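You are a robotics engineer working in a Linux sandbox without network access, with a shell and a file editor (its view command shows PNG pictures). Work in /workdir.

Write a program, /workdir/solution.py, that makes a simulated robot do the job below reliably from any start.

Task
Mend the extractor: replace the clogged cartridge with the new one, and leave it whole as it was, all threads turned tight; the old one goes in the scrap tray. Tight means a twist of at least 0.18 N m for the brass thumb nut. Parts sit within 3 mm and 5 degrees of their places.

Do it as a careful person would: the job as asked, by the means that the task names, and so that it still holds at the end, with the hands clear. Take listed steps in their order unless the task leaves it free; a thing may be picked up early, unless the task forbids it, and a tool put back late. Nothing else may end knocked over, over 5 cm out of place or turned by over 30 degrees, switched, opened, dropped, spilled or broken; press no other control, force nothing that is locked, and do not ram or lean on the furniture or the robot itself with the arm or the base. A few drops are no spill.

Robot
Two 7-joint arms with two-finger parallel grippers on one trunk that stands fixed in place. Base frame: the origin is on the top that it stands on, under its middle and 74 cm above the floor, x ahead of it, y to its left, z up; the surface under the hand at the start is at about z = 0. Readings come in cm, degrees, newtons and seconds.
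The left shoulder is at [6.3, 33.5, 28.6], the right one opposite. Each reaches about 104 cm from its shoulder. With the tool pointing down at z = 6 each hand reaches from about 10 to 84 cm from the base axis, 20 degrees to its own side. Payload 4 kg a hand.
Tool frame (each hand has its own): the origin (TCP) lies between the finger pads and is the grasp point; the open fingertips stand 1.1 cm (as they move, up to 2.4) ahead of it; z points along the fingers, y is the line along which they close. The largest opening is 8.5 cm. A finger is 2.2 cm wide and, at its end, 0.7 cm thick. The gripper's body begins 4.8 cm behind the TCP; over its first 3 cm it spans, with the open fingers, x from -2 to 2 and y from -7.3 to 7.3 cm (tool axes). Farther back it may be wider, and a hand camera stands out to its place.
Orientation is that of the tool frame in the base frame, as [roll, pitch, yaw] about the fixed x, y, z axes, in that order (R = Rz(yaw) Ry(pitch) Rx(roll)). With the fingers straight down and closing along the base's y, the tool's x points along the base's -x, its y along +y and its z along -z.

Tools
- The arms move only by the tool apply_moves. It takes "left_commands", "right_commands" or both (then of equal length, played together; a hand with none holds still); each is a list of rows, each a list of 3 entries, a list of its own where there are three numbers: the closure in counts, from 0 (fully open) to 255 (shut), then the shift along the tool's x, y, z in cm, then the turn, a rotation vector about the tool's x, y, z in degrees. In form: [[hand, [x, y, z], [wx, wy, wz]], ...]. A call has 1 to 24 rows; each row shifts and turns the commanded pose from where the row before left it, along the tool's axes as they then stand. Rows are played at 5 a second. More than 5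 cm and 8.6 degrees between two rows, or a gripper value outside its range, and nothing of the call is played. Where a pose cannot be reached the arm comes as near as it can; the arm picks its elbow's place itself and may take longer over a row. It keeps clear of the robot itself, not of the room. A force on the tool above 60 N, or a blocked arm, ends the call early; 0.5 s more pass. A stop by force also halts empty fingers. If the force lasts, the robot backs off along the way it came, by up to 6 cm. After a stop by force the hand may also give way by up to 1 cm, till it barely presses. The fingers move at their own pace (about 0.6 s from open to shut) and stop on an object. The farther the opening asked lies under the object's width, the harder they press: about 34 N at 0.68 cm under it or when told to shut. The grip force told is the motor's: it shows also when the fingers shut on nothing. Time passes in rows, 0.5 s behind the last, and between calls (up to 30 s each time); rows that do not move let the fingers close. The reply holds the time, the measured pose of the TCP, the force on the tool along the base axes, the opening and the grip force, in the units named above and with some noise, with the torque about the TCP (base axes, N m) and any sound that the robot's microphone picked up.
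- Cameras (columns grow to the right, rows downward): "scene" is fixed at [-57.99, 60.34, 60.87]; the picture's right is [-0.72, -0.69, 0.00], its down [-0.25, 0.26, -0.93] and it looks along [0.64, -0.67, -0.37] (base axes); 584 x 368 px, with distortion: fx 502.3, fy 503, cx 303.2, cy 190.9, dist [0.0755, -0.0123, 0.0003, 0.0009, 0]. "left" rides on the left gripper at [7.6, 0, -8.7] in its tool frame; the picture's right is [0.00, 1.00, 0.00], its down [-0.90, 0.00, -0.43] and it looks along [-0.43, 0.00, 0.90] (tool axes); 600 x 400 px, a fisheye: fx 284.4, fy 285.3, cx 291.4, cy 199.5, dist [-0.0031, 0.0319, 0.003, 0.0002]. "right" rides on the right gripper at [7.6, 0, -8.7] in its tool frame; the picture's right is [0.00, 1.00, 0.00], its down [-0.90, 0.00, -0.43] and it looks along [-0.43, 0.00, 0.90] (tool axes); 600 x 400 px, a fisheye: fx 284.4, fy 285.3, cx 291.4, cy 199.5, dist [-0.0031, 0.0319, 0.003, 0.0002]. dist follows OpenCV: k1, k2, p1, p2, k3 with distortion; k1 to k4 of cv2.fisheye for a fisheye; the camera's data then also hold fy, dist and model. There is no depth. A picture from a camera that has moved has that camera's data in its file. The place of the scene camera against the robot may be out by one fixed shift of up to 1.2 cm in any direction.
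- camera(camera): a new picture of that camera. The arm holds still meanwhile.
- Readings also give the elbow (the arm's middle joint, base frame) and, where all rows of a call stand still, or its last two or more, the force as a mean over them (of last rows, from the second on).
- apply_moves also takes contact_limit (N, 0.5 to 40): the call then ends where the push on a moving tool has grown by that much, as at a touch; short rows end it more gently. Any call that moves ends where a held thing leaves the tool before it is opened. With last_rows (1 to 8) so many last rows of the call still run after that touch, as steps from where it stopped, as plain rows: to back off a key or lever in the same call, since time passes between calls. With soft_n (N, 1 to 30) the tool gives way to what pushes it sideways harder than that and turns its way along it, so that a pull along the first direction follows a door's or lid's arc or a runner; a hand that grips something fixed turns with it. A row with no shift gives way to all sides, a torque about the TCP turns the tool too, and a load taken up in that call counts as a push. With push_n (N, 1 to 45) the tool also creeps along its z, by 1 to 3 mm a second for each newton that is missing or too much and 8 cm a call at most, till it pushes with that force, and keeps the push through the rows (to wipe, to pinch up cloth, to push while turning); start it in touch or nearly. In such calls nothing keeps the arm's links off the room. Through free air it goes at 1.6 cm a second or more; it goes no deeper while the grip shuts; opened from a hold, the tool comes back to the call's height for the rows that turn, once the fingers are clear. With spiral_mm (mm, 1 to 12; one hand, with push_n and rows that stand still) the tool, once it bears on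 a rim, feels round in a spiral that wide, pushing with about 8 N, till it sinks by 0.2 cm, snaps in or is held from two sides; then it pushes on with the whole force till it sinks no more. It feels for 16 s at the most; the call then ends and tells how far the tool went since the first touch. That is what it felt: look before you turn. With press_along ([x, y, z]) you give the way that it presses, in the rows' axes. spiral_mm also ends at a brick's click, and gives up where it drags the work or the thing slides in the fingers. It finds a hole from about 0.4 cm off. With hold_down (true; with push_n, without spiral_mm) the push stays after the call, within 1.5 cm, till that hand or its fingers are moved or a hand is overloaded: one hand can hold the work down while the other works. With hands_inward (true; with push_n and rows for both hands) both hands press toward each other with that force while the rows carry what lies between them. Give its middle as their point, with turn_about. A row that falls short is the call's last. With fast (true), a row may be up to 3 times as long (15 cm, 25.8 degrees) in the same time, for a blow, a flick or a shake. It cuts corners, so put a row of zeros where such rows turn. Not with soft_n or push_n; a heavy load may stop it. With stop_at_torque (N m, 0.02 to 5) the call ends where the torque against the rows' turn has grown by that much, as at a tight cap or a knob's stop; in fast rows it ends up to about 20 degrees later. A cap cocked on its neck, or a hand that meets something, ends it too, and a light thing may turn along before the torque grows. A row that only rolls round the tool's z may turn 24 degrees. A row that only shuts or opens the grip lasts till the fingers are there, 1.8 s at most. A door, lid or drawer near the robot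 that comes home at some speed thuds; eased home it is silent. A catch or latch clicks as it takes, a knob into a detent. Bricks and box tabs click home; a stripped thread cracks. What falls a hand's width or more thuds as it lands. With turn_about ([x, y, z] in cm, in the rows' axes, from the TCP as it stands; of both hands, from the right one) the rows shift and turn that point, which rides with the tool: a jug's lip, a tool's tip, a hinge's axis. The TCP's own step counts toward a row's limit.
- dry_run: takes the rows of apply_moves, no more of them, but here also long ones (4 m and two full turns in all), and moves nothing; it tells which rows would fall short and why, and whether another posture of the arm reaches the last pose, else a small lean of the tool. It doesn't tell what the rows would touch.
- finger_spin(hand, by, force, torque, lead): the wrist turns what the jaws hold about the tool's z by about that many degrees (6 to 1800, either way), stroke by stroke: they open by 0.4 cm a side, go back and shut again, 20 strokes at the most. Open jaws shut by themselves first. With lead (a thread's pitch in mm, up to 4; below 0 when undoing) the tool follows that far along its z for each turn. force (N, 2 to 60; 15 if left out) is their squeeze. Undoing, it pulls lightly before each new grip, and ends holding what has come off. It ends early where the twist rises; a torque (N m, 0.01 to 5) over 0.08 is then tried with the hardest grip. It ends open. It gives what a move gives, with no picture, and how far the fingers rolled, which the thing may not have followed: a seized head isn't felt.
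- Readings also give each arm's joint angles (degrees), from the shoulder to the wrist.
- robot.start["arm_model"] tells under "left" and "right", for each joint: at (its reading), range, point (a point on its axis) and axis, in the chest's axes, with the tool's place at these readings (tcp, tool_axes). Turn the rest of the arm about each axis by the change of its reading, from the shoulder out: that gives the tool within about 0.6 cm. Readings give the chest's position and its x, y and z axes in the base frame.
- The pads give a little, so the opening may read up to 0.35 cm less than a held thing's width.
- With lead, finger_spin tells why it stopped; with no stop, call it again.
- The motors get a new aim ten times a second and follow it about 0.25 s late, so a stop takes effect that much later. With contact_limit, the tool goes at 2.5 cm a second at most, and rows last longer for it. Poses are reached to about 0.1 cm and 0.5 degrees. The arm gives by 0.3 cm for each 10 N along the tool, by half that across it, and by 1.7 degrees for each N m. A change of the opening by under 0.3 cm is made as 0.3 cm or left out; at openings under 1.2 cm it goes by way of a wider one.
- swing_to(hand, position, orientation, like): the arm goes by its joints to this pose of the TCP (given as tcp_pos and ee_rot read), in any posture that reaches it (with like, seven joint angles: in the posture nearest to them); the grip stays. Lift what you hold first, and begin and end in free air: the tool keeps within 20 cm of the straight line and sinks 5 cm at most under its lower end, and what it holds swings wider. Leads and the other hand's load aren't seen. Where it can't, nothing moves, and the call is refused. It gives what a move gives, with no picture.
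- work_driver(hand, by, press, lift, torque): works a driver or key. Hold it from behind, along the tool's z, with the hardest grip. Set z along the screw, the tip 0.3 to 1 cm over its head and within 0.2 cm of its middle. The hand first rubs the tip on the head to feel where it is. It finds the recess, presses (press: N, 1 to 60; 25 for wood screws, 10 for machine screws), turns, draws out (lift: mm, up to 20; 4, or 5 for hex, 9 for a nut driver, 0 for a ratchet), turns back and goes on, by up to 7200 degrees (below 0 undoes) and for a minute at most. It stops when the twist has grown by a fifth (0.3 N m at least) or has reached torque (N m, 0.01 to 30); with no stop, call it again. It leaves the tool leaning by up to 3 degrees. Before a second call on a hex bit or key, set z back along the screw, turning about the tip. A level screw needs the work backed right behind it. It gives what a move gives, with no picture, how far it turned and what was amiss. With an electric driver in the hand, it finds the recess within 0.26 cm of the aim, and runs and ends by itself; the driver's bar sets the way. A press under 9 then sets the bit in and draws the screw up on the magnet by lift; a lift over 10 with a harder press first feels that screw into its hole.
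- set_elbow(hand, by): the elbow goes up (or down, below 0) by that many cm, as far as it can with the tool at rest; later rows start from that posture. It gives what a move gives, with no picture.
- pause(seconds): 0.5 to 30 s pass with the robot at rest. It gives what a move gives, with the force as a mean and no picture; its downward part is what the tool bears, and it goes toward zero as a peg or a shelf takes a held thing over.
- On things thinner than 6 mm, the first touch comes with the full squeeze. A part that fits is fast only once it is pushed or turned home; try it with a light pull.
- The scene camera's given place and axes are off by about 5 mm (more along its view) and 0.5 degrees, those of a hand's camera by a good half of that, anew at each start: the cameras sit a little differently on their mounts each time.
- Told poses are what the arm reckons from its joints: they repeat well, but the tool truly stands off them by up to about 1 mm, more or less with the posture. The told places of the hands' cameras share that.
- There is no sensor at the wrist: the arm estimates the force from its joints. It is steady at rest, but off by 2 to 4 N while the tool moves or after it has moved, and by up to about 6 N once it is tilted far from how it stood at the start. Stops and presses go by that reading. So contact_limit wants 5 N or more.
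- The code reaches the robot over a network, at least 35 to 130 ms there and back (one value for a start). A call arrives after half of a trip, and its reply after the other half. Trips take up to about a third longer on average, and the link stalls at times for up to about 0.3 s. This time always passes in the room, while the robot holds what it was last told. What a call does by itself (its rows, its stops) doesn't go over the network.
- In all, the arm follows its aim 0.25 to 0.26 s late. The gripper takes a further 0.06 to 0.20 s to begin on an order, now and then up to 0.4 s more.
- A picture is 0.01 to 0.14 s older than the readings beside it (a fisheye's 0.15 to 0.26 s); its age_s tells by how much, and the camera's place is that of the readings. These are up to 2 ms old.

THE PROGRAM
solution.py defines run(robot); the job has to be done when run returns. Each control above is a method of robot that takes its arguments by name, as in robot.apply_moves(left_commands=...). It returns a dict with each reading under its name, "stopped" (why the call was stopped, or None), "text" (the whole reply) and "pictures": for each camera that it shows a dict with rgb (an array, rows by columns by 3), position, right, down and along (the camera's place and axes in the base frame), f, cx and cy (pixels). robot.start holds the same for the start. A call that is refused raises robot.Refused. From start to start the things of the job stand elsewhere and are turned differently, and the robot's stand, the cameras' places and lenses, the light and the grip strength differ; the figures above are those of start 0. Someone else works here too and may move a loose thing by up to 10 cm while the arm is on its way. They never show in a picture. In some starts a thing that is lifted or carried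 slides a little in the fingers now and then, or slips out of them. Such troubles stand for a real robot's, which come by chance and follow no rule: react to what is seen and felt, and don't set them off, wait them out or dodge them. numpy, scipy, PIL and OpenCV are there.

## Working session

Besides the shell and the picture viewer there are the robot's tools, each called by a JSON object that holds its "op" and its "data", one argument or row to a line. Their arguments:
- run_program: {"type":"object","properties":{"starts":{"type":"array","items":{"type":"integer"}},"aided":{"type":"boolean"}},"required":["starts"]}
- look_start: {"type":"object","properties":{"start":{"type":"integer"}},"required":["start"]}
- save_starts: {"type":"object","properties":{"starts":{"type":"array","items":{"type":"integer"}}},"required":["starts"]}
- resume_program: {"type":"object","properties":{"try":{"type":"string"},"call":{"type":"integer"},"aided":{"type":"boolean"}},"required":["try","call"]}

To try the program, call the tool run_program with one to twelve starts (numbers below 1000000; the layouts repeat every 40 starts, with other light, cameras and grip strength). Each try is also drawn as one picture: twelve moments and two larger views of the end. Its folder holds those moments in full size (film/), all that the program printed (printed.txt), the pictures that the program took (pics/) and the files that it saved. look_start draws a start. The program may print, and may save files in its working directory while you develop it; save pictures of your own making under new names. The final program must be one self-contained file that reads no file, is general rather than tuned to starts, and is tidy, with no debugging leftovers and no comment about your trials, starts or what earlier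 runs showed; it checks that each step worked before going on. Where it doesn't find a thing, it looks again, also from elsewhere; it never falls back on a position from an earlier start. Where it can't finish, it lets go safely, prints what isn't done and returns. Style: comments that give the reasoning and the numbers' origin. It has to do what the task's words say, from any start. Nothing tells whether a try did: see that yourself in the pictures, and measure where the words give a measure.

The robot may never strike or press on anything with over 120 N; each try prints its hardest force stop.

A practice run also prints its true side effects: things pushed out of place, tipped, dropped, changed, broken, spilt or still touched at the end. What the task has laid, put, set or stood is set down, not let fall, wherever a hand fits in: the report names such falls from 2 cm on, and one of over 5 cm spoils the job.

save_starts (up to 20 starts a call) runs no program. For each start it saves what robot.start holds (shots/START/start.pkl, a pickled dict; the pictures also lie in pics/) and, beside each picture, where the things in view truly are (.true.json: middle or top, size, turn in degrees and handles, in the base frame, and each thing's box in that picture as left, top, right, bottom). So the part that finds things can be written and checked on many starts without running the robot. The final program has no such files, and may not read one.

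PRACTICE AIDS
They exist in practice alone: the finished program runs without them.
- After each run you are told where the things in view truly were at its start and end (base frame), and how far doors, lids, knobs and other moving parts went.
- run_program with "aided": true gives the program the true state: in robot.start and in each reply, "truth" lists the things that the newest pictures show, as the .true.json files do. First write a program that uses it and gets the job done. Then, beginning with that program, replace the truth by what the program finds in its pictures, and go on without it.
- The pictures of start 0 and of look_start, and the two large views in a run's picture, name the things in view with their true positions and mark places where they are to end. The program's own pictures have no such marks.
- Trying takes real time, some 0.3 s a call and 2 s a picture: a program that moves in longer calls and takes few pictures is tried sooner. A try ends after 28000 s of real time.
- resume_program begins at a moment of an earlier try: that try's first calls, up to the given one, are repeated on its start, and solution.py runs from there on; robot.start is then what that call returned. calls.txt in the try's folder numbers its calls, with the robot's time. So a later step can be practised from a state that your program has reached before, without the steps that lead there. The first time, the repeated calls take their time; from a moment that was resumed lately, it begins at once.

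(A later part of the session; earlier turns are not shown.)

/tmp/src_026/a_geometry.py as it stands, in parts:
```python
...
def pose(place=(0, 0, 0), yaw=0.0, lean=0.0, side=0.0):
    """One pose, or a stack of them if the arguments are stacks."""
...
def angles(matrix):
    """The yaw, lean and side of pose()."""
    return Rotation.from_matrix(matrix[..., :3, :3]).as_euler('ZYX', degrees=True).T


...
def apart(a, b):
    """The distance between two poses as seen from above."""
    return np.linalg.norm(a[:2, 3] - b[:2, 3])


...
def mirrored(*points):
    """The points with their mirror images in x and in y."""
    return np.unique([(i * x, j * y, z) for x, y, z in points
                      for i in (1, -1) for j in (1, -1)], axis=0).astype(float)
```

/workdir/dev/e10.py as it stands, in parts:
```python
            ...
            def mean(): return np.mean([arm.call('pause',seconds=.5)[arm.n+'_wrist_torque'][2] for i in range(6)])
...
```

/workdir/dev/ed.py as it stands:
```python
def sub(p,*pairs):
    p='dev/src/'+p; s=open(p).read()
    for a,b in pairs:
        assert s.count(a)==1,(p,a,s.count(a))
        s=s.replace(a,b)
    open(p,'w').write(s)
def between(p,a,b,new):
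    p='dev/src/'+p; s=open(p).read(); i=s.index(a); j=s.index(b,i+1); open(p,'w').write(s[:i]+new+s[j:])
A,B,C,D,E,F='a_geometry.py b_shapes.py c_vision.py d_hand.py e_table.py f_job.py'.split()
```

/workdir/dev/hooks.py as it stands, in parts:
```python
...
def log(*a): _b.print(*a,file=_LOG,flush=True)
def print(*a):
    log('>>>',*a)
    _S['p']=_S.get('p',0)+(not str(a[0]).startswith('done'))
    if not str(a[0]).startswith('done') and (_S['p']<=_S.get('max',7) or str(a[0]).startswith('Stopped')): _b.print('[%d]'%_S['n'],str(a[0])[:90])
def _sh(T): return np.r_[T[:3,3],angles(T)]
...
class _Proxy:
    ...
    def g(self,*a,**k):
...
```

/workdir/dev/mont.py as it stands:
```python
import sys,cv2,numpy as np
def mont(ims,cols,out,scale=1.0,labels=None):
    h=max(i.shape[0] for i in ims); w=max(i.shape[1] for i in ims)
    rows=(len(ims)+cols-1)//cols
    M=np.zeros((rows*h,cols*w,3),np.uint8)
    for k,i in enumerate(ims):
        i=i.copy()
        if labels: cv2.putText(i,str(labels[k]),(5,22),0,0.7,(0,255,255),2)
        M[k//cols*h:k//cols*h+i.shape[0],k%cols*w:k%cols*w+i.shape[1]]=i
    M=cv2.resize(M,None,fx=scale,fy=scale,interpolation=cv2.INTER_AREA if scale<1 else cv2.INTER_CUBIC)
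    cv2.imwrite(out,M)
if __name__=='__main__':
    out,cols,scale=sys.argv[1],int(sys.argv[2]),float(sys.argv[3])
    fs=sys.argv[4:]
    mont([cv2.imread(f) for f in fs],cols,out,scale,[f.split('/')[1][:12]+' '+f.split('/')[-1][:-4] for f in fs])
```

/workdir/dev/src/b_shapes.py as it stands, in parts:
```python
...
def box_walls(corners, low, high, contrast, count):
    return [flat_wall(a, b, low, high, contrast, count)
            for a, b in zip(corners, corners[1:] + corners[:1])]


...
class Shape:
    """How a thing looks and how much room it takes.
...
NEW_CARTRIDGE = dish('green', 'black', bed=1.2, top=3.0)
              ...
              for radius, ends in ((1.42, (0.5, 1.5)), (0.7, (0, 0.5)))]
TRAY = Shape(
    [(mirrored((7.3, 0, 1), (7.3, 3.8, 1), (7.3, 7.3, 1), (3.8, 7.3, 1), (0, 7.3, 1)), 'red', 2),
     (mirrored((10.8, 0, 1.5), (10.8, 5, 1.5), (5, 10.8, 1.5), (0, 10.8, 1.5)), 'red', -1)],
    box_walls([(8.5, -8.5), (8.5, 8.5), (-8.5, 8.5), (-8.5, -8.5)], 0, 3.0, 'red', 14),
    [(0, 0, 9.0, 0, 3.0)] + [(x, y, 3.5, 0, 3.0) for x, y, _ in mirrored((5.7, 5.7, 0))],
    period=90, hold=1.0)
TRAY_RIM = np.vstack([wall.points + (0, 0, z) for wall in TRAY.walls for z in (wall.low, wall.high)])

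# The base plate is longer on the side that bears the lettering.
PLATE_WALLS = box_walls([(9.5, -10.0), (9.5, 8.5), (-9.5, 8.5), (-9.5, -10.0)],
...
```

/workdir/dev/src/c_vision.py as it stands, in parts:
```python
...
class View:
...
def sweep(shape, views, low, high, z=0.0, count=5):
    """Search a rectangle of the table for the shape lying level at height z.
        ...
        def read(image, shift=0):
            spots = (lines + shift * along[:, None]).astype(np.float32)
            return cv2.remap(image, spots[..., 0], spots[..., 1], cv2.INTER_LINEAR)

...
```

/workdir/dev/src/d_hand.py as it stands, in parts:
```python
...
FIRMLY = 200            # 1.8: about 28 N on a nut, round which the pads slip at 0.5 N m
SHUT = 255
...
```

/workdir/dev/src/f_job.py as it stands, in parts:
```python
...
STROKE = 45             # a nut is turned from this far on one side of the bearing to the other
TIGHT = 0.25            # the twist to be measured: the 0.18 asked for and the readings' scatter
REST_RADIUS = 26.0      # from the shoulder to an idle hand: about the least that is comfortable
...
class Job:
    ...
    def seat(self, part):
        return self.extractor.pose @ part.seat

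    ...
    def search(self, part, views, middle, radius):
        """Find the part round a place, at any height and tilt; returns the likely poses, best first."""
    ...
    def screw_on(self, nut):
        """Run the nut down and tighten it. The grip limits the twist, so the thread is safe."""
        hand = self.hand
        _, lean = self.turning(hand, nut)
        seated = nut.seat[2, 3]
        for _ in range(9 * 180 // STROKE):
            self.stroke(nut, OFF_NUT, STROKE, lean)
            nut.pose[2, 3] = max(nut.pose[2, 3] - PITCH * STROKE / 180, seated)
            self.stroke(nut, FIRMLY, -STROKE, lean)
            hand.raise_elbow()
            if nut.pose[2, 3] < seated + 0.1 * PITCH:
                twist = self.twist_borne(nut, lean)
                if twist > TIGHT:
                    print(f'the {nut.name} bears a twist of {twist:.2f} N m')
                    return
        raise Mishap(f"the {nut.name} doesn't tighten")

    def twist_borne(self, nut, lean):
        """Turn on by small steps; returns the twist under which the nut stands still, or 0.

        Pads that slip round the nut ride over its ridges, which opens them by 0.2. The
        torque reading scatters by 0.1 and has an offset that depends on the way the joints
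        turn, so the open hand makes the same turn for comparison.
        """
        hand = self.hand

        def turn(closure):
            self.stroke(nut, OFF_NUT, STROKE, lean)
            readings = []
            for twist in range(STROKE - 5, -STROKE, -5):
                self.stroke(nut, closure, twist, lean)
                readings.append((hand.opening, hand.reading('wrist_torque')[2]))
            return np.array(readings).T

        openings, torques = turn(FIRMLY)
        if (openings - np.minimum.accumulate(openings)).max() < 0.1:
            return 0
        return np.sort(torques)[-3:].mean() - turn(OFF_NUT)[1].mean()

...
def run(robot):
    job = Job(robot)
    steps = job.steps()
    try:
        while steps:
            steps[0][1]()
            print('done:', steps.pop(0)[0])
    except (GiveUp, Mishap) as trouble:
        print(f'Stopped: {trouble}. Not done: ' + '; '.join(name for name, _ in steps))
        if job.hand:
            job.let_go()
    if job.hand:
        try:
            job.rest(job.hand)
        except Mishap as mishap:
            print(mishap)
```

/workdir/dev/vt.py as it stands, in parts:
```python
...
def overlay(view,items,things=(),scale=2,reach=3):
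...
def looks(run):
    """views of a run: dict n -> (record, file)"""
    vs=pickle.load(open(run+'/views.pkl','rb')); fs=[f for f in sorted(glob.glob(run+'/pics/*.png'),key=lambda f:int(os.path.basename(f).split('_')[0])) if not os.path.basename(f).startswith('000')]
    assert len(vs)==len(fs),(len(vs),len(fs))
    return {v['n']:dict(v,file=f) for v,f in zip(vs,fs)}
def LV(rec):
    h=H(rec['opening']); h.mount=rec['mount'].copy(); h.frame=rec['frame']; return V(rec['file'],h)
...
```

```bash
cd /workdir && python3 - <<'EOF'
import re,glob,numpy as np
np.set_printoptions(linewidth=200,precision=2,suppress=True)
for d in sorted(glob.glob('runs/02[489]_start*')):
    on=False; out=[]
    for l in open(d+'/log.txt'):
        if l.startswith('# twist_borne'): on=True; R=[]
        elif l.startswith('   = twist'):
            on=False; t=float(l.split()[-1]); R=np.array(R); g=R[R[:,0]==200]; o=R[(R[:,0]==150)][-17:]
            out.append('%.2f(g%.0f)'%(t,g[:,3].max()))
            if d.endswith('029_start4'): print(g[:,1],'\n',g[:,2],'\n',o[:,1])
        elif on:
            m=re.search(r'apply n\d+ c(\d+).*Mz (\S+) w (\S+) (\S+)',l)
            if m: R.append([float(x) for x in m.groups()])
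    print(d[5:],out)
EOF
n=$(grep -n "^  443 " runs/029_start28/log.txt | head -1| cut -d: -f1); sed -n "$n,+14p" runs/029_start28/log.txt | cut -c1-190;  n=$(grep -n "^  375 " runs/029_start2/log.txt | head -1| cut -d: -f1); sed -n "$n,+6p" runs/029_start2/log.txt | cut -c1-190; grep "= locate scrap\|= confirm scrap" runs/029_start2/log.txt
```

```text
024_start11 ['0.29(g22)', '0.31(g25)']
024_start15 ['0.50(g38)', '0.52(g39)']
024_start22 ['0.37(g34)', '0.48(g34)']
024_start29 ['0.55(g44)', '0.58(g44)']
024_start3 ['0.42(g36)', '0.48(g36)']
024_start33 ['0.54(g41)', '0.43(g40)']
024_start35 ['0.49(g39)', '0.53(g39)']
024_start38 ['0.47(g38)', '0.48(g37)']
024_start7 ['0.46(g40)', '0.34(g37)']
024_start8 []
028_start10 ['0.49(g34)', '0.54(g34)']
028_start14 ['0.31(g24)', '0.36(g24)']
028_start16 ['0.37(g38)', '0.35(g33)']
028_start18 ['0.41(g29)', '0.36(g34)']
028_start20 ['0.42(g30)', '0.45(g30)']
028_start21 ['0.62(g46)', '0.47(g45)']
028_start23 ['0.62(g38)', '0.53(g39)']
028_start27 ['0.42(g37)', '0.43(g37)']
028_start28 []
028_start31 ['0.37(g33)', '0.28(g36)']
028_start32 ['0.47(g38)', '0.46(g38)']
028_start34 ['0.41(g37)', '0.41(g38)']
029_start0 ['0.44(g34)', '0.43(g32)']
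029_start1 ['0.34(g30)', '0.40(g30)']
029_start12 ['0.51(g36)', '0.45(g36)']
029_start17 ['0.36(g31)', '0.34(g32)']
029_start2 ['0.55(g38)', '0.52(g38)']
029_start21 ['0.63(g45)', '0.57(g45)']
029_start25 ['0.42(g33)', '0.42(g33)']
029_start28 ['0.37(g30)', '0.45(g32)']
029_start36 ['0.67(g43)', '0.57(g39)']
[-0.11  0.11  0.18  0.27 -0.09 -0.4  -0.2   0.3   0.28  0.18  0.16  0.18  0.12  0.03 -0.04 -0.14  0.28  0.26] 
 [2.58 2.62 2.62 2.62 2.58 2.55 2.47 2.47 2.55 2.58 2.62 2.62 2.62 2.58 2.55 2.47 2.47 2.55] 
 [-0.13 -0.04 -0.07 -0.04 -0.01 -0.1  -0.03  0.1   0.03 -0.09 -0.02  0.11  0.19  0.15  0.18  0.08  0.07]
[ 0.09  0.32  0.27  0.19  0.21  0.07 -0.08  0.37  0.31  0.23  0.18  0.06  0.1   0.2   0.24  0.01  0.28  0.45] 
 [2.58 2.62 2.62 2.62 2.62 2.55 2.51 2.47 2.51 2.58 2.62 2.62 2.62 2.62 2.58 2.51 2.43 2.51] 
 [0.16 0.13 0.11 0.08 0.02 0.01 0.12 0.19 0.16 0.19 0.07 0.12 0.11 0.1  0.11 0.1  0.1 ]
029_start4 ['0.26(g34)', '0.27(g35)']
029_start5 ['0.52(g38)', '0.50(g39)']
029_start9 ['0.41(g38)', '0.47(g38)']
  443 l apply n15 c130 ['contact_limit'] t764 [18.18 55.69 16.   61.9   0.   -0.1 ] F [-1.0, 0.8, -0.4] Mz -0.15 w 4.17 0.1 el70 q567 -11 43 15 
  444 l apply n1 c130  t764 [18.2  55.7  16.03 61.9   0.   -0.2 ] F [-0.9, 0.7, -0.6] Mz -0.16 w 4.17 0.2 el70 q567 -11 43 15 
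  445 LOOK left
    fit NEW_CARTRIDGE track [17.21 56.27  0.    0.    0.    0.  ] share 0.61 moved [-0.95  0.58  0.    0.    0.    0.  ] 
    climb NEW_CARTRIDGE track [17.16 56.37  0.    0.    0.    0.  ] score 1.00
    fit NEW_CARTRIDGE track [17.13 56.36  0.    0.    0.    0.  ] share 0.97 moved [-0.03 -0.01  0.    0.    0.    0.  ] 
    fit NEW_CARTRIDGE track [17.13 56.36  0.    0.    0.    0.  ] share 0.96 moved [-0.03 -0.01  0.    0.    0.    0.  ] 
   = confirm new cartridge [17.13 56.36  0.    0.    0.    0.  ] True TRUE [17.2, 56.5, 1.5] y83.0 t0 ERR [-0.07 -0.14  0.  ]
   = locate new cartridge [17.13 56.36  0.    0.    0.    0.  ] None TRUE [17.2, 56.5, 1.5] y83.0 t0 ERR [-0.07 -0.14  0.  ]
   = grasp left [64.5 10. ]
# pick_up new cartridge 64.46983273464254 10
  446 l apply n2 c130  t766 [17.57 57.46 14.25 64.6  10.2   0.2 ] F [0.6, 1.6, 1.0] Mz -0.14 w 4.17 0.0 el67 q567 -21 54 27 
  447 l apply n11 c130 ['contact_limit'] t769 [17.81 57.4   8.84 64.4  10.   -0.3 ] F [-1.3, 1.0, 2.0] Mz -0.17 w 4.17 0.1 el65 q567 -30 45 35 
  448 l apply n1 c130  t769 [17.8  57.4   8.82 64.4  10.   -0.3 ] F [-1.3, 1.1, 1.7] Mz -0.09 w 4.17 0.0 el65 q567 -30 45 35 
  449 LOOK left
  375 LOOK right
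    fit TRAY track [ 27.26 -65.59   0.    20.95   0.     0.  ] share 0.21 moved [ 0.26 -0.09  0.   -1.55  0.    0.  ] 
    climb TRAY track [ 25.98 -65.18   0.    23.1    0.     0.  ] score 0.93
    fit TRAY track [ 25.98 -65.18   0.    23.1    0.     0.  ] share 0.00 moved [0. 0. 0. 0. 0. 0.] 
    fit TRAY track [ 25.5  -65.74   0.    25.98   0.     0.  ] share 0.29 moved [-0.48 -0.56  0.    2.88  0.    0.  ] 
   = confirm scrap tray [ 27.  -65.5   0.   22.5   0.    0. ] False TRUE [27.8, -65.9, 1.5] y-64.0 t0 ERR [-0.8  0.4  0. ]
>>> searching for the scrap tray
   = confirm scrap tray [ 27.  -65.5   0.   22.5   0.    0. ] False TRUE [27.8, -65.9, 1.5] y-64.0 t0 ERR [-0.8  0.4  0. ]
   = locate scrap tray [ 27.85 -65.98   0.    26.5    0.     0.  ] None TRUE [27.8, -65.9, 1.5] y-64.0 t0 ERR [ 0.05 -0.08  0.  ]
   = confirm scrap tray [ 27.86 -65.98   0.    26.52   0.     0.  ] True TRUE [27.8, -65.9, 1.5] y-64.0 t0 ERR [ 0.06 -0.08 -0.  ]
   = locate scrap tray [ 27.86 -65.98   0.    26.52   0.     0.  ] None TRUE [27.8, -65.9, 1.5] y-64.0 t0 ERR [ 0.06 -0.08 -0.  ]
   = confirm scrap tray [ 27.86 -65.97   0.    26.45   0.     0.  ] True TRUE [27.8, -65.9, 1.5] y-64.0 t0 ERR [ 0.06 -0.07 -0.  ]
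   = locate scrap tray [ 27.86 -65.97   0.    26.45   0.     0.  ] None TRUE [27.8, -65.9, 1.5] y-64.0 t0 ERR [ 0.06 -0.07 -0.  ]
```

```bash
cd /workdir && n=$(grep -n "^  449 " runs/029_start28/log.txt | head -1| cut -d: -f1); sed -n "$n,+9p" runs/029_start28/log.txt | cut -c1-260; grep "= locate scrap" runs/029_*/log.txt | sed 's/.*start//; s/.log.*ERR//' | tr '\n' ' '; cat > /tmp/t.py <<'EOF'
exec(open('dev/vt.py').read())
L=looks('runs/029_start2'); r=L[375]; v=LV(r); T=pose((27.85,-65.98,0),26.5)
a=overlay(v,[(TRAY,T)],scale=1)
L=looks('runs/029_start28'); r=L[449]; v=LV(r)
b=overlay(v,[(NEW_CARTRIDGE,pose((17.2,56.5,0)))],scale=1)
mont([a,b],2,'/tmp/o.png')
EOF
python3 /tmp/t.py
```

```text
  449 LOOK left
    fit NEW_CARTRIDGE track [17.11 56.35  0.    0.    0.    0.  ] share 0.97 moved [-0.02 -0.01  0.    0.    0.    0.  ] 
   = confirm new cartridge [17.11 56.35  0.    0.    0.    0.  ] True TRUE [17.2, 56.5, 1.5] y83.0 t0 ERR [-0.09 -0.15  0.  ]
  450 l apply n1 c130  t770 [17.58 57.44  8.92 64.4   9.9  -0.3 ] F [-0.5, 1.2, 0.3] Mz -0.23 w 4.2 0.1 el65 q567 -30 45 35 
  451 l apply n17 c130 ['contact_limit'] t774 [17.29 56.83  5.35 64.5  10.    0.3 ] F [-0.4, 1.9, 2.6] Mz -0.15 w 4.2 0.0 el63 q567 -36 38 40 ["stopped in row 14 (left hand): the force on the tool changed by as much as was asked; the commanded pose now lies on
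>>> the fingers met something above the new cartridge
# let_go
  452 l apply n1 c130  t775 [17.29 56.83  5.35 64.5  10.    0.2 ] F [-0.6, 1.4, 2.2] Mz -0.14 w 4.2 0.0 el63 q567 -36 38 40 
  453 l apply n9 c130  t777 [17.32 56.78 13.97 64.4  10.    0.2 ] F [0.0, 1.2, 0.5] Mz -0.21 w 4.2 0.1 el67 q567 -20 53 26 
# locate new cartridge
0 [-0.09  0.02  0.  ] 0 [-0.11 -0.02  0.  ] 0 [-0.11  0.01  0.  ] 1 [ 0.13  0.   -0.  ] 1 [ 0.13 -0.01 -0.  ] 1 [ 0.14 -0.   -0.  ] 12 [ 0.04 -0.06 -0.  ] 12 [ 0.05 -0.07 -0.  ] 12 [ 0.03 -0.02 -0.  ] 17 [ 0.04 -0.13  0.  ] 17 [ 0.01 -0.1   0.  ] 17 [ 0.02 -0.14  0.  ] 2 [ 0.05 -0.08  0.  ] 2 [ 0.06 -0.08 -0.  ] 2 [ 0.06 -0.07 -0.  ] 21 [ 0.   -0.06  0.  ] 21 [-0.   -0.07 -0.  ] 21 [-0.01 -0.07 -0.  ] 25 [0.02 0.06 0.  ] 25 [0.01 0.04 0.  ] 25 [0.02 0.05 0.  ] 28 [-0.02 -0.11 -0.  ] 28 [-0.03 -0.09 -0.  ] 28 [-0.1 -0.  -0. ] 36 [ 0.06 -0.05 -0.  ] 36 [ 0.09 -0.07 -0.  ] 36 [ 0.05 -0.09 -0.  ] 4 [-0.1  -0.12  0.  ] 4 [-0.07 -0.1   0.  ] 4 [-0.05 -0.12  0.  ] 5 [0.05 0.02 0.  ] 5 [0.03 0.01 0.  ] 5 [ 0.06 -0.    0.  ] 9 [ 0.04 -0.05 -0.  ] 9 [ 0.06 -0.04 -0.  ] 9 [ 0.06 -0.04 -0.  ] 
```

View /tmp/o.png

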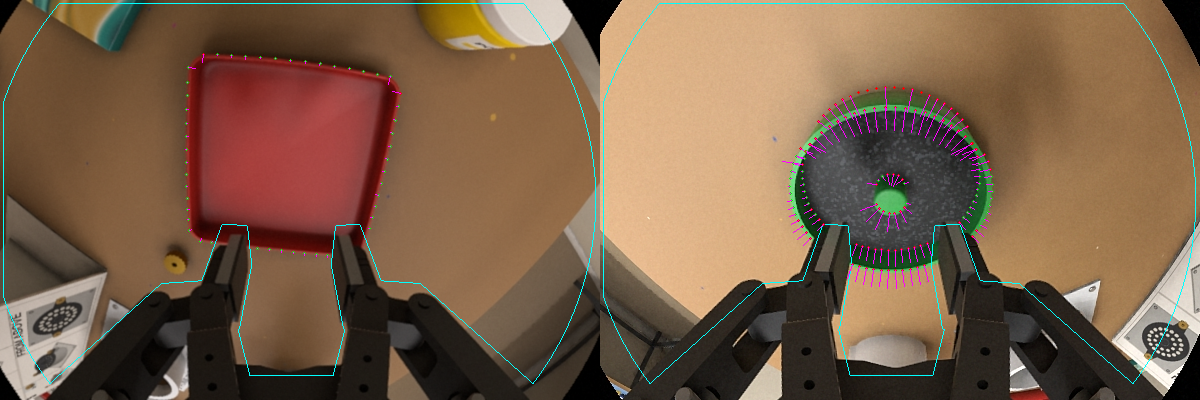

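```bash
cd /workdir && cat > /tmp/e.py <<'EOF'
exec(open('dev/ed.py').read())
between(B,"TRAY = Shape(","# The base plate",'''# The tray is 17 square and 3 high. Its edges are red from whatever side it is seen.
TRAY_WALLS = box_walls([(8.5, -8.5), (8.5, 8.5), (-8.5, 8.5), (-8.5, -8.5)], 0, 3.0, 'red', 14)
TRAY_EDGES = np.vstack([wall.points + (0, 0, z) for wall in TRAY_WALLS for z in (0, 3.0)])
TRAY = Shape(
    [(mirrored((7.3, 0, 1), (7.3, 3.8, 1), (7.3, 7.3, 1), (3.8, 7.3, 1), (0, 7.3, 1)), 'red', 1.2),
     (TRAY_EDGES[::3] * 0.96, 'red', 0.8),
     (mirrored((10.8, 0, 1.5), (10.8, 5, 1.5), (5, 10.8, 1.5), (0, 10.8, 1.5)), 'red', -1)],
    TRAY_WALLS,
    [(0, 0, 9.0, 0, 3.0)] + [(x, y, 3.5, 0, 3.0) for x, y, _ in mirrored((5.7, 5.7, 0))],
    period=90, hold=1.0)

''')
sub(F,("TRAY_RIM","TRAY_EDGES"),
("TIGHT = 0.25            # the twist to be measured: the 0.18 asked for and the readings' scatter",
 "TIGHT = 0.18            # the twist asked for\nTWIST_DOUBT = 0.08      # how far one measurement of it may be out"),
("""        seated = nut.seat[2, 3]
""","""        seated = nut.seat[2, 3]
        twists = []
"""),
("""                twist = self.twist_borne(nut, lean)
                if twist > TIGHT:
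                    print(f'the {nut.name} bears a twist of {twist:.2f} N m')
                    return
""","""                # If it has stopped but the twist is in doubt, grip harder and take the mean.
                twist = self.twist_borne(nut, SHUT if twists else FIRMLY, lean)
                twists = twists + [twist] if twist else []
                if twists and np.mean(twists) > TIGHT + TWIST_DOUBT / np.sqrt(len(twists)):
                    print(f'the {nut.name} bears a twist of {np.mean(twists):.2f} N m')
                    return
"""),
("def twist_borne(self, nut, lean):","def twist_borne(self, nut, grip, lean):"),
("openings, torques = turn(FIRMLY)","openings, torques = turn(grip)"),
("    except (GiveUp, Mishap) as trouble:\n","    except Exception as trouble:    # whatever it is, the hands have to end up empty and clear\n"))
EOF
python3 /tmp/e.py; python3 - <<'EOF'
s=open('dev/hooks.py').read()
s=s.replace("    log('>>>',*a)\n","    log('>>>',*a)\n    if str(a[0]).startswith('Stopped'): log(_tb.format_exc())\n")
open('dev/hooks.py','w').write(s)
EOF
cat > /tmp/t.py <<'EOF'
exec(open('dev/vt.py').read())
for run in sorted(glob.glob('runs/029_start*'))+sorted(glob.glob('runs/028_start*')):
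    L=looks(run); vs=[LV(r) for r in L.values() if r['caller']=='survey']
    tr=[t for r in L.values() for t in r['truth'] if 'tray' in t['name'] and 'centre' in t][0]
    f=sweep(TRAY,vs,(0,-85),(70,85)); print(run[5:],'err %.1f yaw %.0f score %.2f next %.2f'%(np.linalg.norm(f[0][0][:2,3]-tr['centre'][:2]),(angles(f[0][0])[0]-tr['yaw']+45)%90-45,f[0][1],max([0]+[s for w,s in f if apart(w,f[0][0])>12])))
EOF
python3 /tmp/t.py; cat dev/src/[a-f]_*.py | awk 'length>100' | wc -l;  cat dev/src/[a-f]_*.py | awk 'length>110' | wc -l
```

```text
029_start0 err 0.4 yaw -0 score 0.99 next 0.00
029_start1 err 0.1 yaw -1 score 1.00 next 0.00
029_start12 err 0.4 yaw -1 score 0.99 next 0.00
029_start17 err 1.1 yaw -1 score 0.96 next 0.00
029_start2 err 0.9 yaw -2 score 0.91 next 0.00
029_start21 err 0.5 yaw -1 score 0.98 next 0.00
029_start25 err 0.6 yaw 0 score 0.99 next 0.00
029_start28 err 0.5 yaw -1 score 0.96 next 0.00
029_start36 err 0.2 yaw -0 score 0.92 next 0.00
029_start4 err 0.3 yaw 1 score 1.00 next 0.00
029_start5 err 0.4 yaw -0 score 0.99 next 0.00
029_start9 err 0.5 yaw -1 score 1.00 next 0.15
028_start10 err 0.1 yaw -0 score 1.00 next 0.00
028_start14 err 0.4 yaw -1 score 1.00 next 0.00
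028_start16 err 0.8 yaw 0 score 0.93 next 0.00
028_start18 err 0.2 yaw -0 score 0.83 next 0.00
028_start20 err 0.5 yaw 0 score 1.00 next 0.00
028_start21 err 0.6 yaw -1 score 0.98 next 0.00
028_start23 err 0.3 yaw 0 score 1.00 next 0.00
028_start27 err 0.4 yaw -0 score 0.99 next 0.00
028_start28 err 0.6 yaw -2 score 0.99 next 0.00
028_start31 err 0.4 yaw 1 score 0.99 next 0.00
028_start32 err 0.5 yaw -0 score 0.96 next 0.00
028_start34 err 0.6 yaw -1 score 0.92 next 0.00
71
16
```

```bash
cd /workdir && ls dev dev/src && wc dev/src/* && cat dev/build.sh && cat dev/src/a_*.py dev/src/b_*.py
```

```text
dev:
att.py
build.sh
c1.py
c2.py
drops.py
e1.py
e10.py
e11.py
e2.py
e3.py
e4.py
e5.py
e6.py
e7.py
e8.py
e9.py
ed.py
geo.py
hooks.py
ins.py
ins2.py
kin.py
lay2.py
layouts.py
lib0.py
lib1.py
m1.png
m2.png
maps.py
mont.py
nutchk.py
nutcls.py
nutset.py
r1.py
src
t1.py
t2.py
t3.py
t4.py
tw.py
vt.py

dev/src:
a_geometry.py
b_shapes.py
c_vision.py
d_hand.py
e_table.py
f_job.py
   97   485  3333 dev/src/a_geometry.py
  150  1115  7963 dev/src/b_shapes.py
  313  2272 17272 dev/src/c_vision.py
  267  1703 13660 dev/src/d_hand.py
   88   586  4672 dev/src/e_table.py
  811  5109 42773 dev/src/f_job.py
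 1726 11270 89673 total
#!/bin/bash
# usage: build.sh [extra hook files]
cd /workdir; cat dev/src/[a-f]_*.py "$@" > solution.py; python3 -m py_compile solution.py && wc -l solution.py
"""Replace the clogged cartridge of the fume extractor.

The job: undo the two thumb nuts, lift off the grille and the prefilter, put the old
cartridge in the scrap tray, put the new one in, and build everything up again.

Things are found in the hands' pictures: a colour template gives the rough pose and a
fit of the outline the exact one. Every part is looked at before it is gripped, while it
is held and after it has been set down, and what went amiss is done again from there.

Units are cm, degrees, newtons and N m. A pose is a 4 x 4 matrix. A part's frame has its
origin in the middle of its foot and z up its axis. A hand's frame is the tool frame
turned over, so that z is up when the fingers point down; its x points to the camera.
"""
import itertools

import cv2
import numpy as np
from scipy import ndimage, optimize
from scipy.spatial.transform import Rotation


class Mishap(Exception):
    """A step went wrong in a way that a fresh look and another go may put right."""


class GiveUp(Exception):
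    """The job can't be finished."""


# ---------------------------------------------------------------------------- geometry

def wrap(angle):
    return (angle + 180) % 360 - 180


def ramp(x, zero, one):
    """A soft threshold: 0 at `zero`, 1 at `one`."""
    return np.clip((x - zero) / (one - zero), 0, 1)


def pose(place=(0, 0, 0), yaw=0.0, lean=0.0, side=0.0):
    """One pose, or a stack of them if the arguments are stacks."""
    turn = np.stack(np.broadcast_arrays(yaw, lean, side), axis=-1)
    matrix = np.zeros(np.broadcast_shapes(np.shape(place), turn.shape)[:-1] + (4, 4))
    matrix[..., :3, :3] = Rotation.from_euler('ZYX', turn, degrees=True).as_matrix()
    matrix[..., :3, 3] = place
    matrix[..., 3, 3] = 1
    return matrix


def angles(matrix):
    """The yaw, lean and side of pose()."""
    return Rotation.from_matrix(matrix[..., :3, :3]).as_euler('ZYX', degrees=True).T


def tilt(matrix):
    return np.degrees(np.arccos(np.clip(matrix[2, 2], -1, 1)))


def lifted(matrix, height):
    return pose((0, 0, height)) @ matrix


def apart(a, b):
    """The distance between two poses as seen from above."""
    return np.linalg.norm(a[:2, 3] - b[:2, 3])


def placed(matrices, points):
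    """Points of a frame in the base frame, for one pose or a stack of poses."""
    return points @ np.swapaxes(matrices[..., :3, :3], -1, -2) + matrices[..., None, :3, 3]


def nudges(steps):
    """The poses for one or many steps of three shifts and a rotation vector."""
    matrices = pose(steps[..., :3])
    matrices[..., :3, :3] = Rotation.from_rotvec(steps[..., 3:], degrees=True).as_matrix()
    return matrices


def step_between(before, after):
    """The reverse of nudges(): the step that leads from one pose to the other."""
    change = np.linalg.inv(before) @ after
    return np.r_[change[:3, 3], Rotation.from_matrix(change[:3, :3]).as_rotvec(degrees=True)]


def ring(radius, z, count=12, x=0.0, y=0.0):
    turn = (np.arange(count) + 0.5) * 2 * np.pi / count
    return np.c_[x + radius * np.cos(turn), y + radius * np.sin(turn), np.full(count, z)]


def mirrored(*points):
    """The points with their mirror images in x and in y."""
    return np.unique([(i * x, j * y, z) for x, y, z in points
                      for i in (1, -1) for j in (1, -1)], axis=0).astype(float)


# ------------------------------------------------------------------------------ shapes
# All sizes are measured on the extractor itself. Its frame stands on the table under the
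# middle of the housing, with x along the line of the studs.

STUD_X = 9.2            # the studs' distance from the middle
STUD_TOP = 7.4
THREAD_TOP = 6.85       # a nut slides down the plain tip until its foot is here
PITCH = 0.1
HOUSING_RADIUS = 7.2
HOUSING_TOP = 5.7
EXTRACTOR_TOP = 8.0     # the grille's knob
PLATE_TOP = 0.4
TRAY_FLOOR = 0.4

COLOURS = ('table', 'black', 'white', 'green', 'blue', 'red', 'brass', 'olive')


class Wall:
    """An upright face between two heights: points on its outline and their normals,
    which point away from the side that has more of the `contrast`."""

    def __init__(self, points, normals, low, high, contrast):
        self.points, self.normals = np.asarray(points, float), np.asarray(normals, float)
        self.low, self.high, self.contrast = low, high, contrast


def round_wall(radius, low, high, contrast, count, x=0.0, inward=False, keep=None):
    points, normals = ring(radius, 0, count, x), ring(-1 if inward else 1, 0, count)
    chosen = keep(points) if keep else slice(None)
    return Wall(points[chosen], normals[chosen], low, high, contrast)


def flat_wall(start, end, low, high, contrast, count):
    """Seen from above, the solid lies to the left of the way from start to end."""
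    along = np.subtract(end, start)
    points = start + np.outer((np.arange(count) + 1) / (count + 1), along)
    normal = np.r_[along[1], -along[0], 0] / np.linalg.norm(along)
    return Wall(np.c_[points, np.zeros(count)], np.tile(normal, (count, 1)), low, high, contrast)


def box_walls(corners, low, high, contrast, count):
    return [flat_wall(a, b, low, high, contrast, count)
            for a, b in zip(corners, corners[1:] + corners[:1])]


def grille_walls(foot):
    low, high = foot, foot + 0.5
    walls = [round_wall(7.2, low, high, 'black', 90, keep=lambda p: abs(p[:, 1]) > 2.3)]
    for end in (1, -1):
        root, tip = np.array([7.0, 1.85]) * end, np.array([9.5, 1.26]) * end
        walls += [round_wall(1.3, low, high, 'black', 24, x=end * STUD_X,
                             keep=lambda p: abs(p[:, 0]) > 9.5),
                  flat_wall(tip, root, low, high, 'black', 7),
                  flat_wall(root * (1, -1), tip * (1, -1), low, high, 'black', 7)]
    return walls


class Shape:
    """How a thing looks and how much room it takes.

    patches: (points, colour, weight); a weight below 0 says that the colour is not there.
    solids:  upright cylinders (x, y, radius, bottom, top) that contain the thing.
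    period:  the turn about z after which it looks the same; 0 for a round thing.
    hold, width: how high over its foot the pads take it, and how thick it is there.
    """

    def __init__(self, patches, walls, solids, period=0, hold=None, width=None):
        self.points = np.vstack([points for points, _, _ in patches])
        self.colours = np.concatenate([[COLOURS.index(colour)] * len(points)
                                       for points, colour, _ in patches])
        weights = np.concatenate([[weight / len(points)] * len(points)
                                  for points, _, weight in patches])
        self.weights = weights / np.abs(weights).sum()
        self.walls, self.solids, self.period = walls, solids, period
        self.hold, self.width = hold, width
        self.radius = max(np.hypot(x, y) + radius for x, y, radius, _, _ in solids)
        self.hull = np.vstack([ring(share * radius, z, 16, x, y) for x, y, radius, bottom, top in solids
                               for share, z in ((0.5, bottom), (1, bottom), (1, top))])


def dish(colour, filling, bed, top):
    """A round dish, 12 across with a wall of 0.3, and a knob of 1.8 in the middle of its bed."""
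    patches = [(np.vstack([ring(r, bed) for r in (2.6, 4.2)]), filling, 1),
               (ring(0.5, top, 6), colour, 1),
               (ring(5.85, top, 24), colour, 1),
               (ring(4.2, bed), colour, -0.5),
               (ring(8.2, top), colour, -0.5)]
    walls = [round_wall(6.0, 0, top, colour, 72),
             round_wall(5.7, bed + 0.05, top, colour, 72, inward=True),
             round_wall(0.9, bed, top - 0.2, colour, 16)]
    # The fingertips reach 0.6 past the point that they hold and stay 0.35 over the bed.
    return Shape(patches, walls, [(0, 0, 6.0, 0, top)], hold=bed + 0.95, width=2.0)


NEW_CARTRIDGE = dish('green', 'black', bed=1.2, top=3.0)
PREFILTER = dish('blue', 'white', bed=0.5, top=2.2)
# The old cartridge's frame has the table's brown, so its bed has to give it away.
OLD_CARTRIDGE = Shape(
    [(np.vstack([ring(r, 1.2, 16) for r in (2.4, 3.5, 4.5)]), 'olive', 2),
     (ring(0.5, 3.0, 6), 'olive', -1), (ring(6.0, 3.0, 24), 'olive', -1)],
    [round_wall(5.7, 1.25, 3.0, 'brown', 72, inward=True), round_wall(0.9, 1.2, 2.8, 'brown', 16)],
    NEW_CARTRIDGE.solids, hold=NEW_CARTRIDGE.hold, width=2.0)
GRILLE = Shape(
    [(np.vstack([ring(6.4, 0.5, 20), ring(0.6, 2.3, 4)]), 'black', 2),
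     (mirrored((7.8, 0.9, 0.5), (8.5, 0.7, 0.5), (10.0, 0, 0.5)), 'black', 1.5),
     (mirrored((1.5, 8.0, 0.5), (4.3, 6.9, 0.5), (6.6, 4.8, 0.5), (8.4, 2.7, 0.5),
               (10.0, 2.0, 0.5), (11.3, 0, 0.5)), 'black', -2)],
    grille_walls(0),
    [(0, 0, 7.2, 0, 0.5), (0, 0, 1.3, 0, 2.3), (8.9, 0, 1.6, 0, 0.5), (-8.9, 0, 1.6, 0, 0.5)],
    period=180, hold=1.45, width=2.6)
# A knurled head, 1 high and 2.6 across, on a narrow collar of 0.5.
NUT = Shape(
    [(ring(0.6, 1.5, 8), 'brass', 1), (ring(1.05, 1.5), 'brass', 1.5),
     (ring(2.0, 1.2, 16), 'brass', -2.2), (ring(0.05, 1.5, 2), 'brass', -0.3)],
    [round_wall(1.31, 0.5, 1.5, 'brass', 32), round_wall(0.3, 1.5, 1.5, 'light', 16, inward=True)],
    [(0, 0, 1.35, 0, 1.5)], hold=1.0, width=2.55)
# Head and collar as they show in a picture, where blur widens the brass by 0.1.
NUT_PIECES = [np.vstack([ring(radius, z, 24) for z in ends])
              for radius, ends in ((1.42, (0.5, 1.5)), (0.7, (0, 0.5)))]
# The tray is 17 square and 3 high. Its edges are red from whatever side it is seen.
TRAY_WALLS = box_walls([(8.5, -8.5), (8.5, 8.5), (-8.5, 8.5), (-8.5, -8.5)], 0, 3.0, 'red', 14)
TRAY_EDGES = np.vstack([wall.points + (0, 0, z) for wall in TRAY_WALLS for z in (0, 3.0)])
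TRAY = Shape(
    [(mirrored((7.3, 0, 1), (7.3, 3.8, 1), (7.3, 7.3, 1), (3.8, 7.3, 1), (0, 7.3, 1)), 'red', 1.2),
     (TRAY_EDGES[::3] * 0.96, 'red', 0.8),
     (mirrored((10.8, 0, 1.5), (10.8, 5, 1.5), (5, 10.8, 1.5), (0, 10.8, 1.5)), 'red', -1)],
    TRAY_WALLS,
    [(0, 0, 9.0, 0, 3.0)] + [(x, y, 3.5, 0, 3.0) for x, y, _ in mirrored((5.7, 5.7, 0))],
    period=90, hold=1.0)

# The base plate is longer on the side that bears the lettering.
PLATE_WALLS = box_walls([(9.5, -10.0), (9.5, 8.5), (-9.5, 8.5), (-9.5, -10.0)],
                        0, PLATE_TOP, 'white', 26)
PLATE_PATCHES = [
    (np.array([(x, y, PLATE_TOP) for x in (-8, -4, 0, 4, 8) for y in (-9.4, 7.6)]), 'white', 1),
    (np.array([(x, y, PLATE_TOP) for x in (-8, -4, 0, 4, 8) for y in (-11, 9.3)]), 'table', 1)]
PLATE_SOLIDS = [(0, -0.7, 10.0, 0, PLATE_TOP)] + [
    (x, y - 0.7, 4.0, 0, PLATE_TOP) for x, y, _ in mirrored((6.5, 6.3, 0))]
# The studs stand on lugs, and a fallen nut fits underneath these.
HOUSING_SOLIDS = [(0, 0, HOUSING_RADIUS, 0, HOUSING_TOP)] + [
    solid for end in (1, -1)
    for solid in ((8.9 * end, 0, 1.7, 3.9, HOUSING_TOP), (STUD_X * end, 0, 0.3, HOUSING_TOP, STUD_TOP))]
HOUSING = Shape(PLATE_PATCHES, [], HOUSING_SOLIDS)
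OPEN_EXTRACTOR = Shape(PLATE_PATCHES, PLATE_WALLS, HOUSING_SOLIDS + PLATE_SOLIDS, period=360)
WHOLE_EXTRACTOR = Shape(
    PLATE_PATCHES + [(ring(6.4, 6.2, 20), 'black', 2), (ring(9.0, 6.2), 'black', -1),
                     (mirrored((8.5, 0.6, 7.7), (9.9, 0.6, 7.7)), 'brass', 1.5)],
    PLATE_WALLS + grille_walls(HOUSING_TOP)[:1], OPEN_EXTRACTOR.solids, period=360)
```

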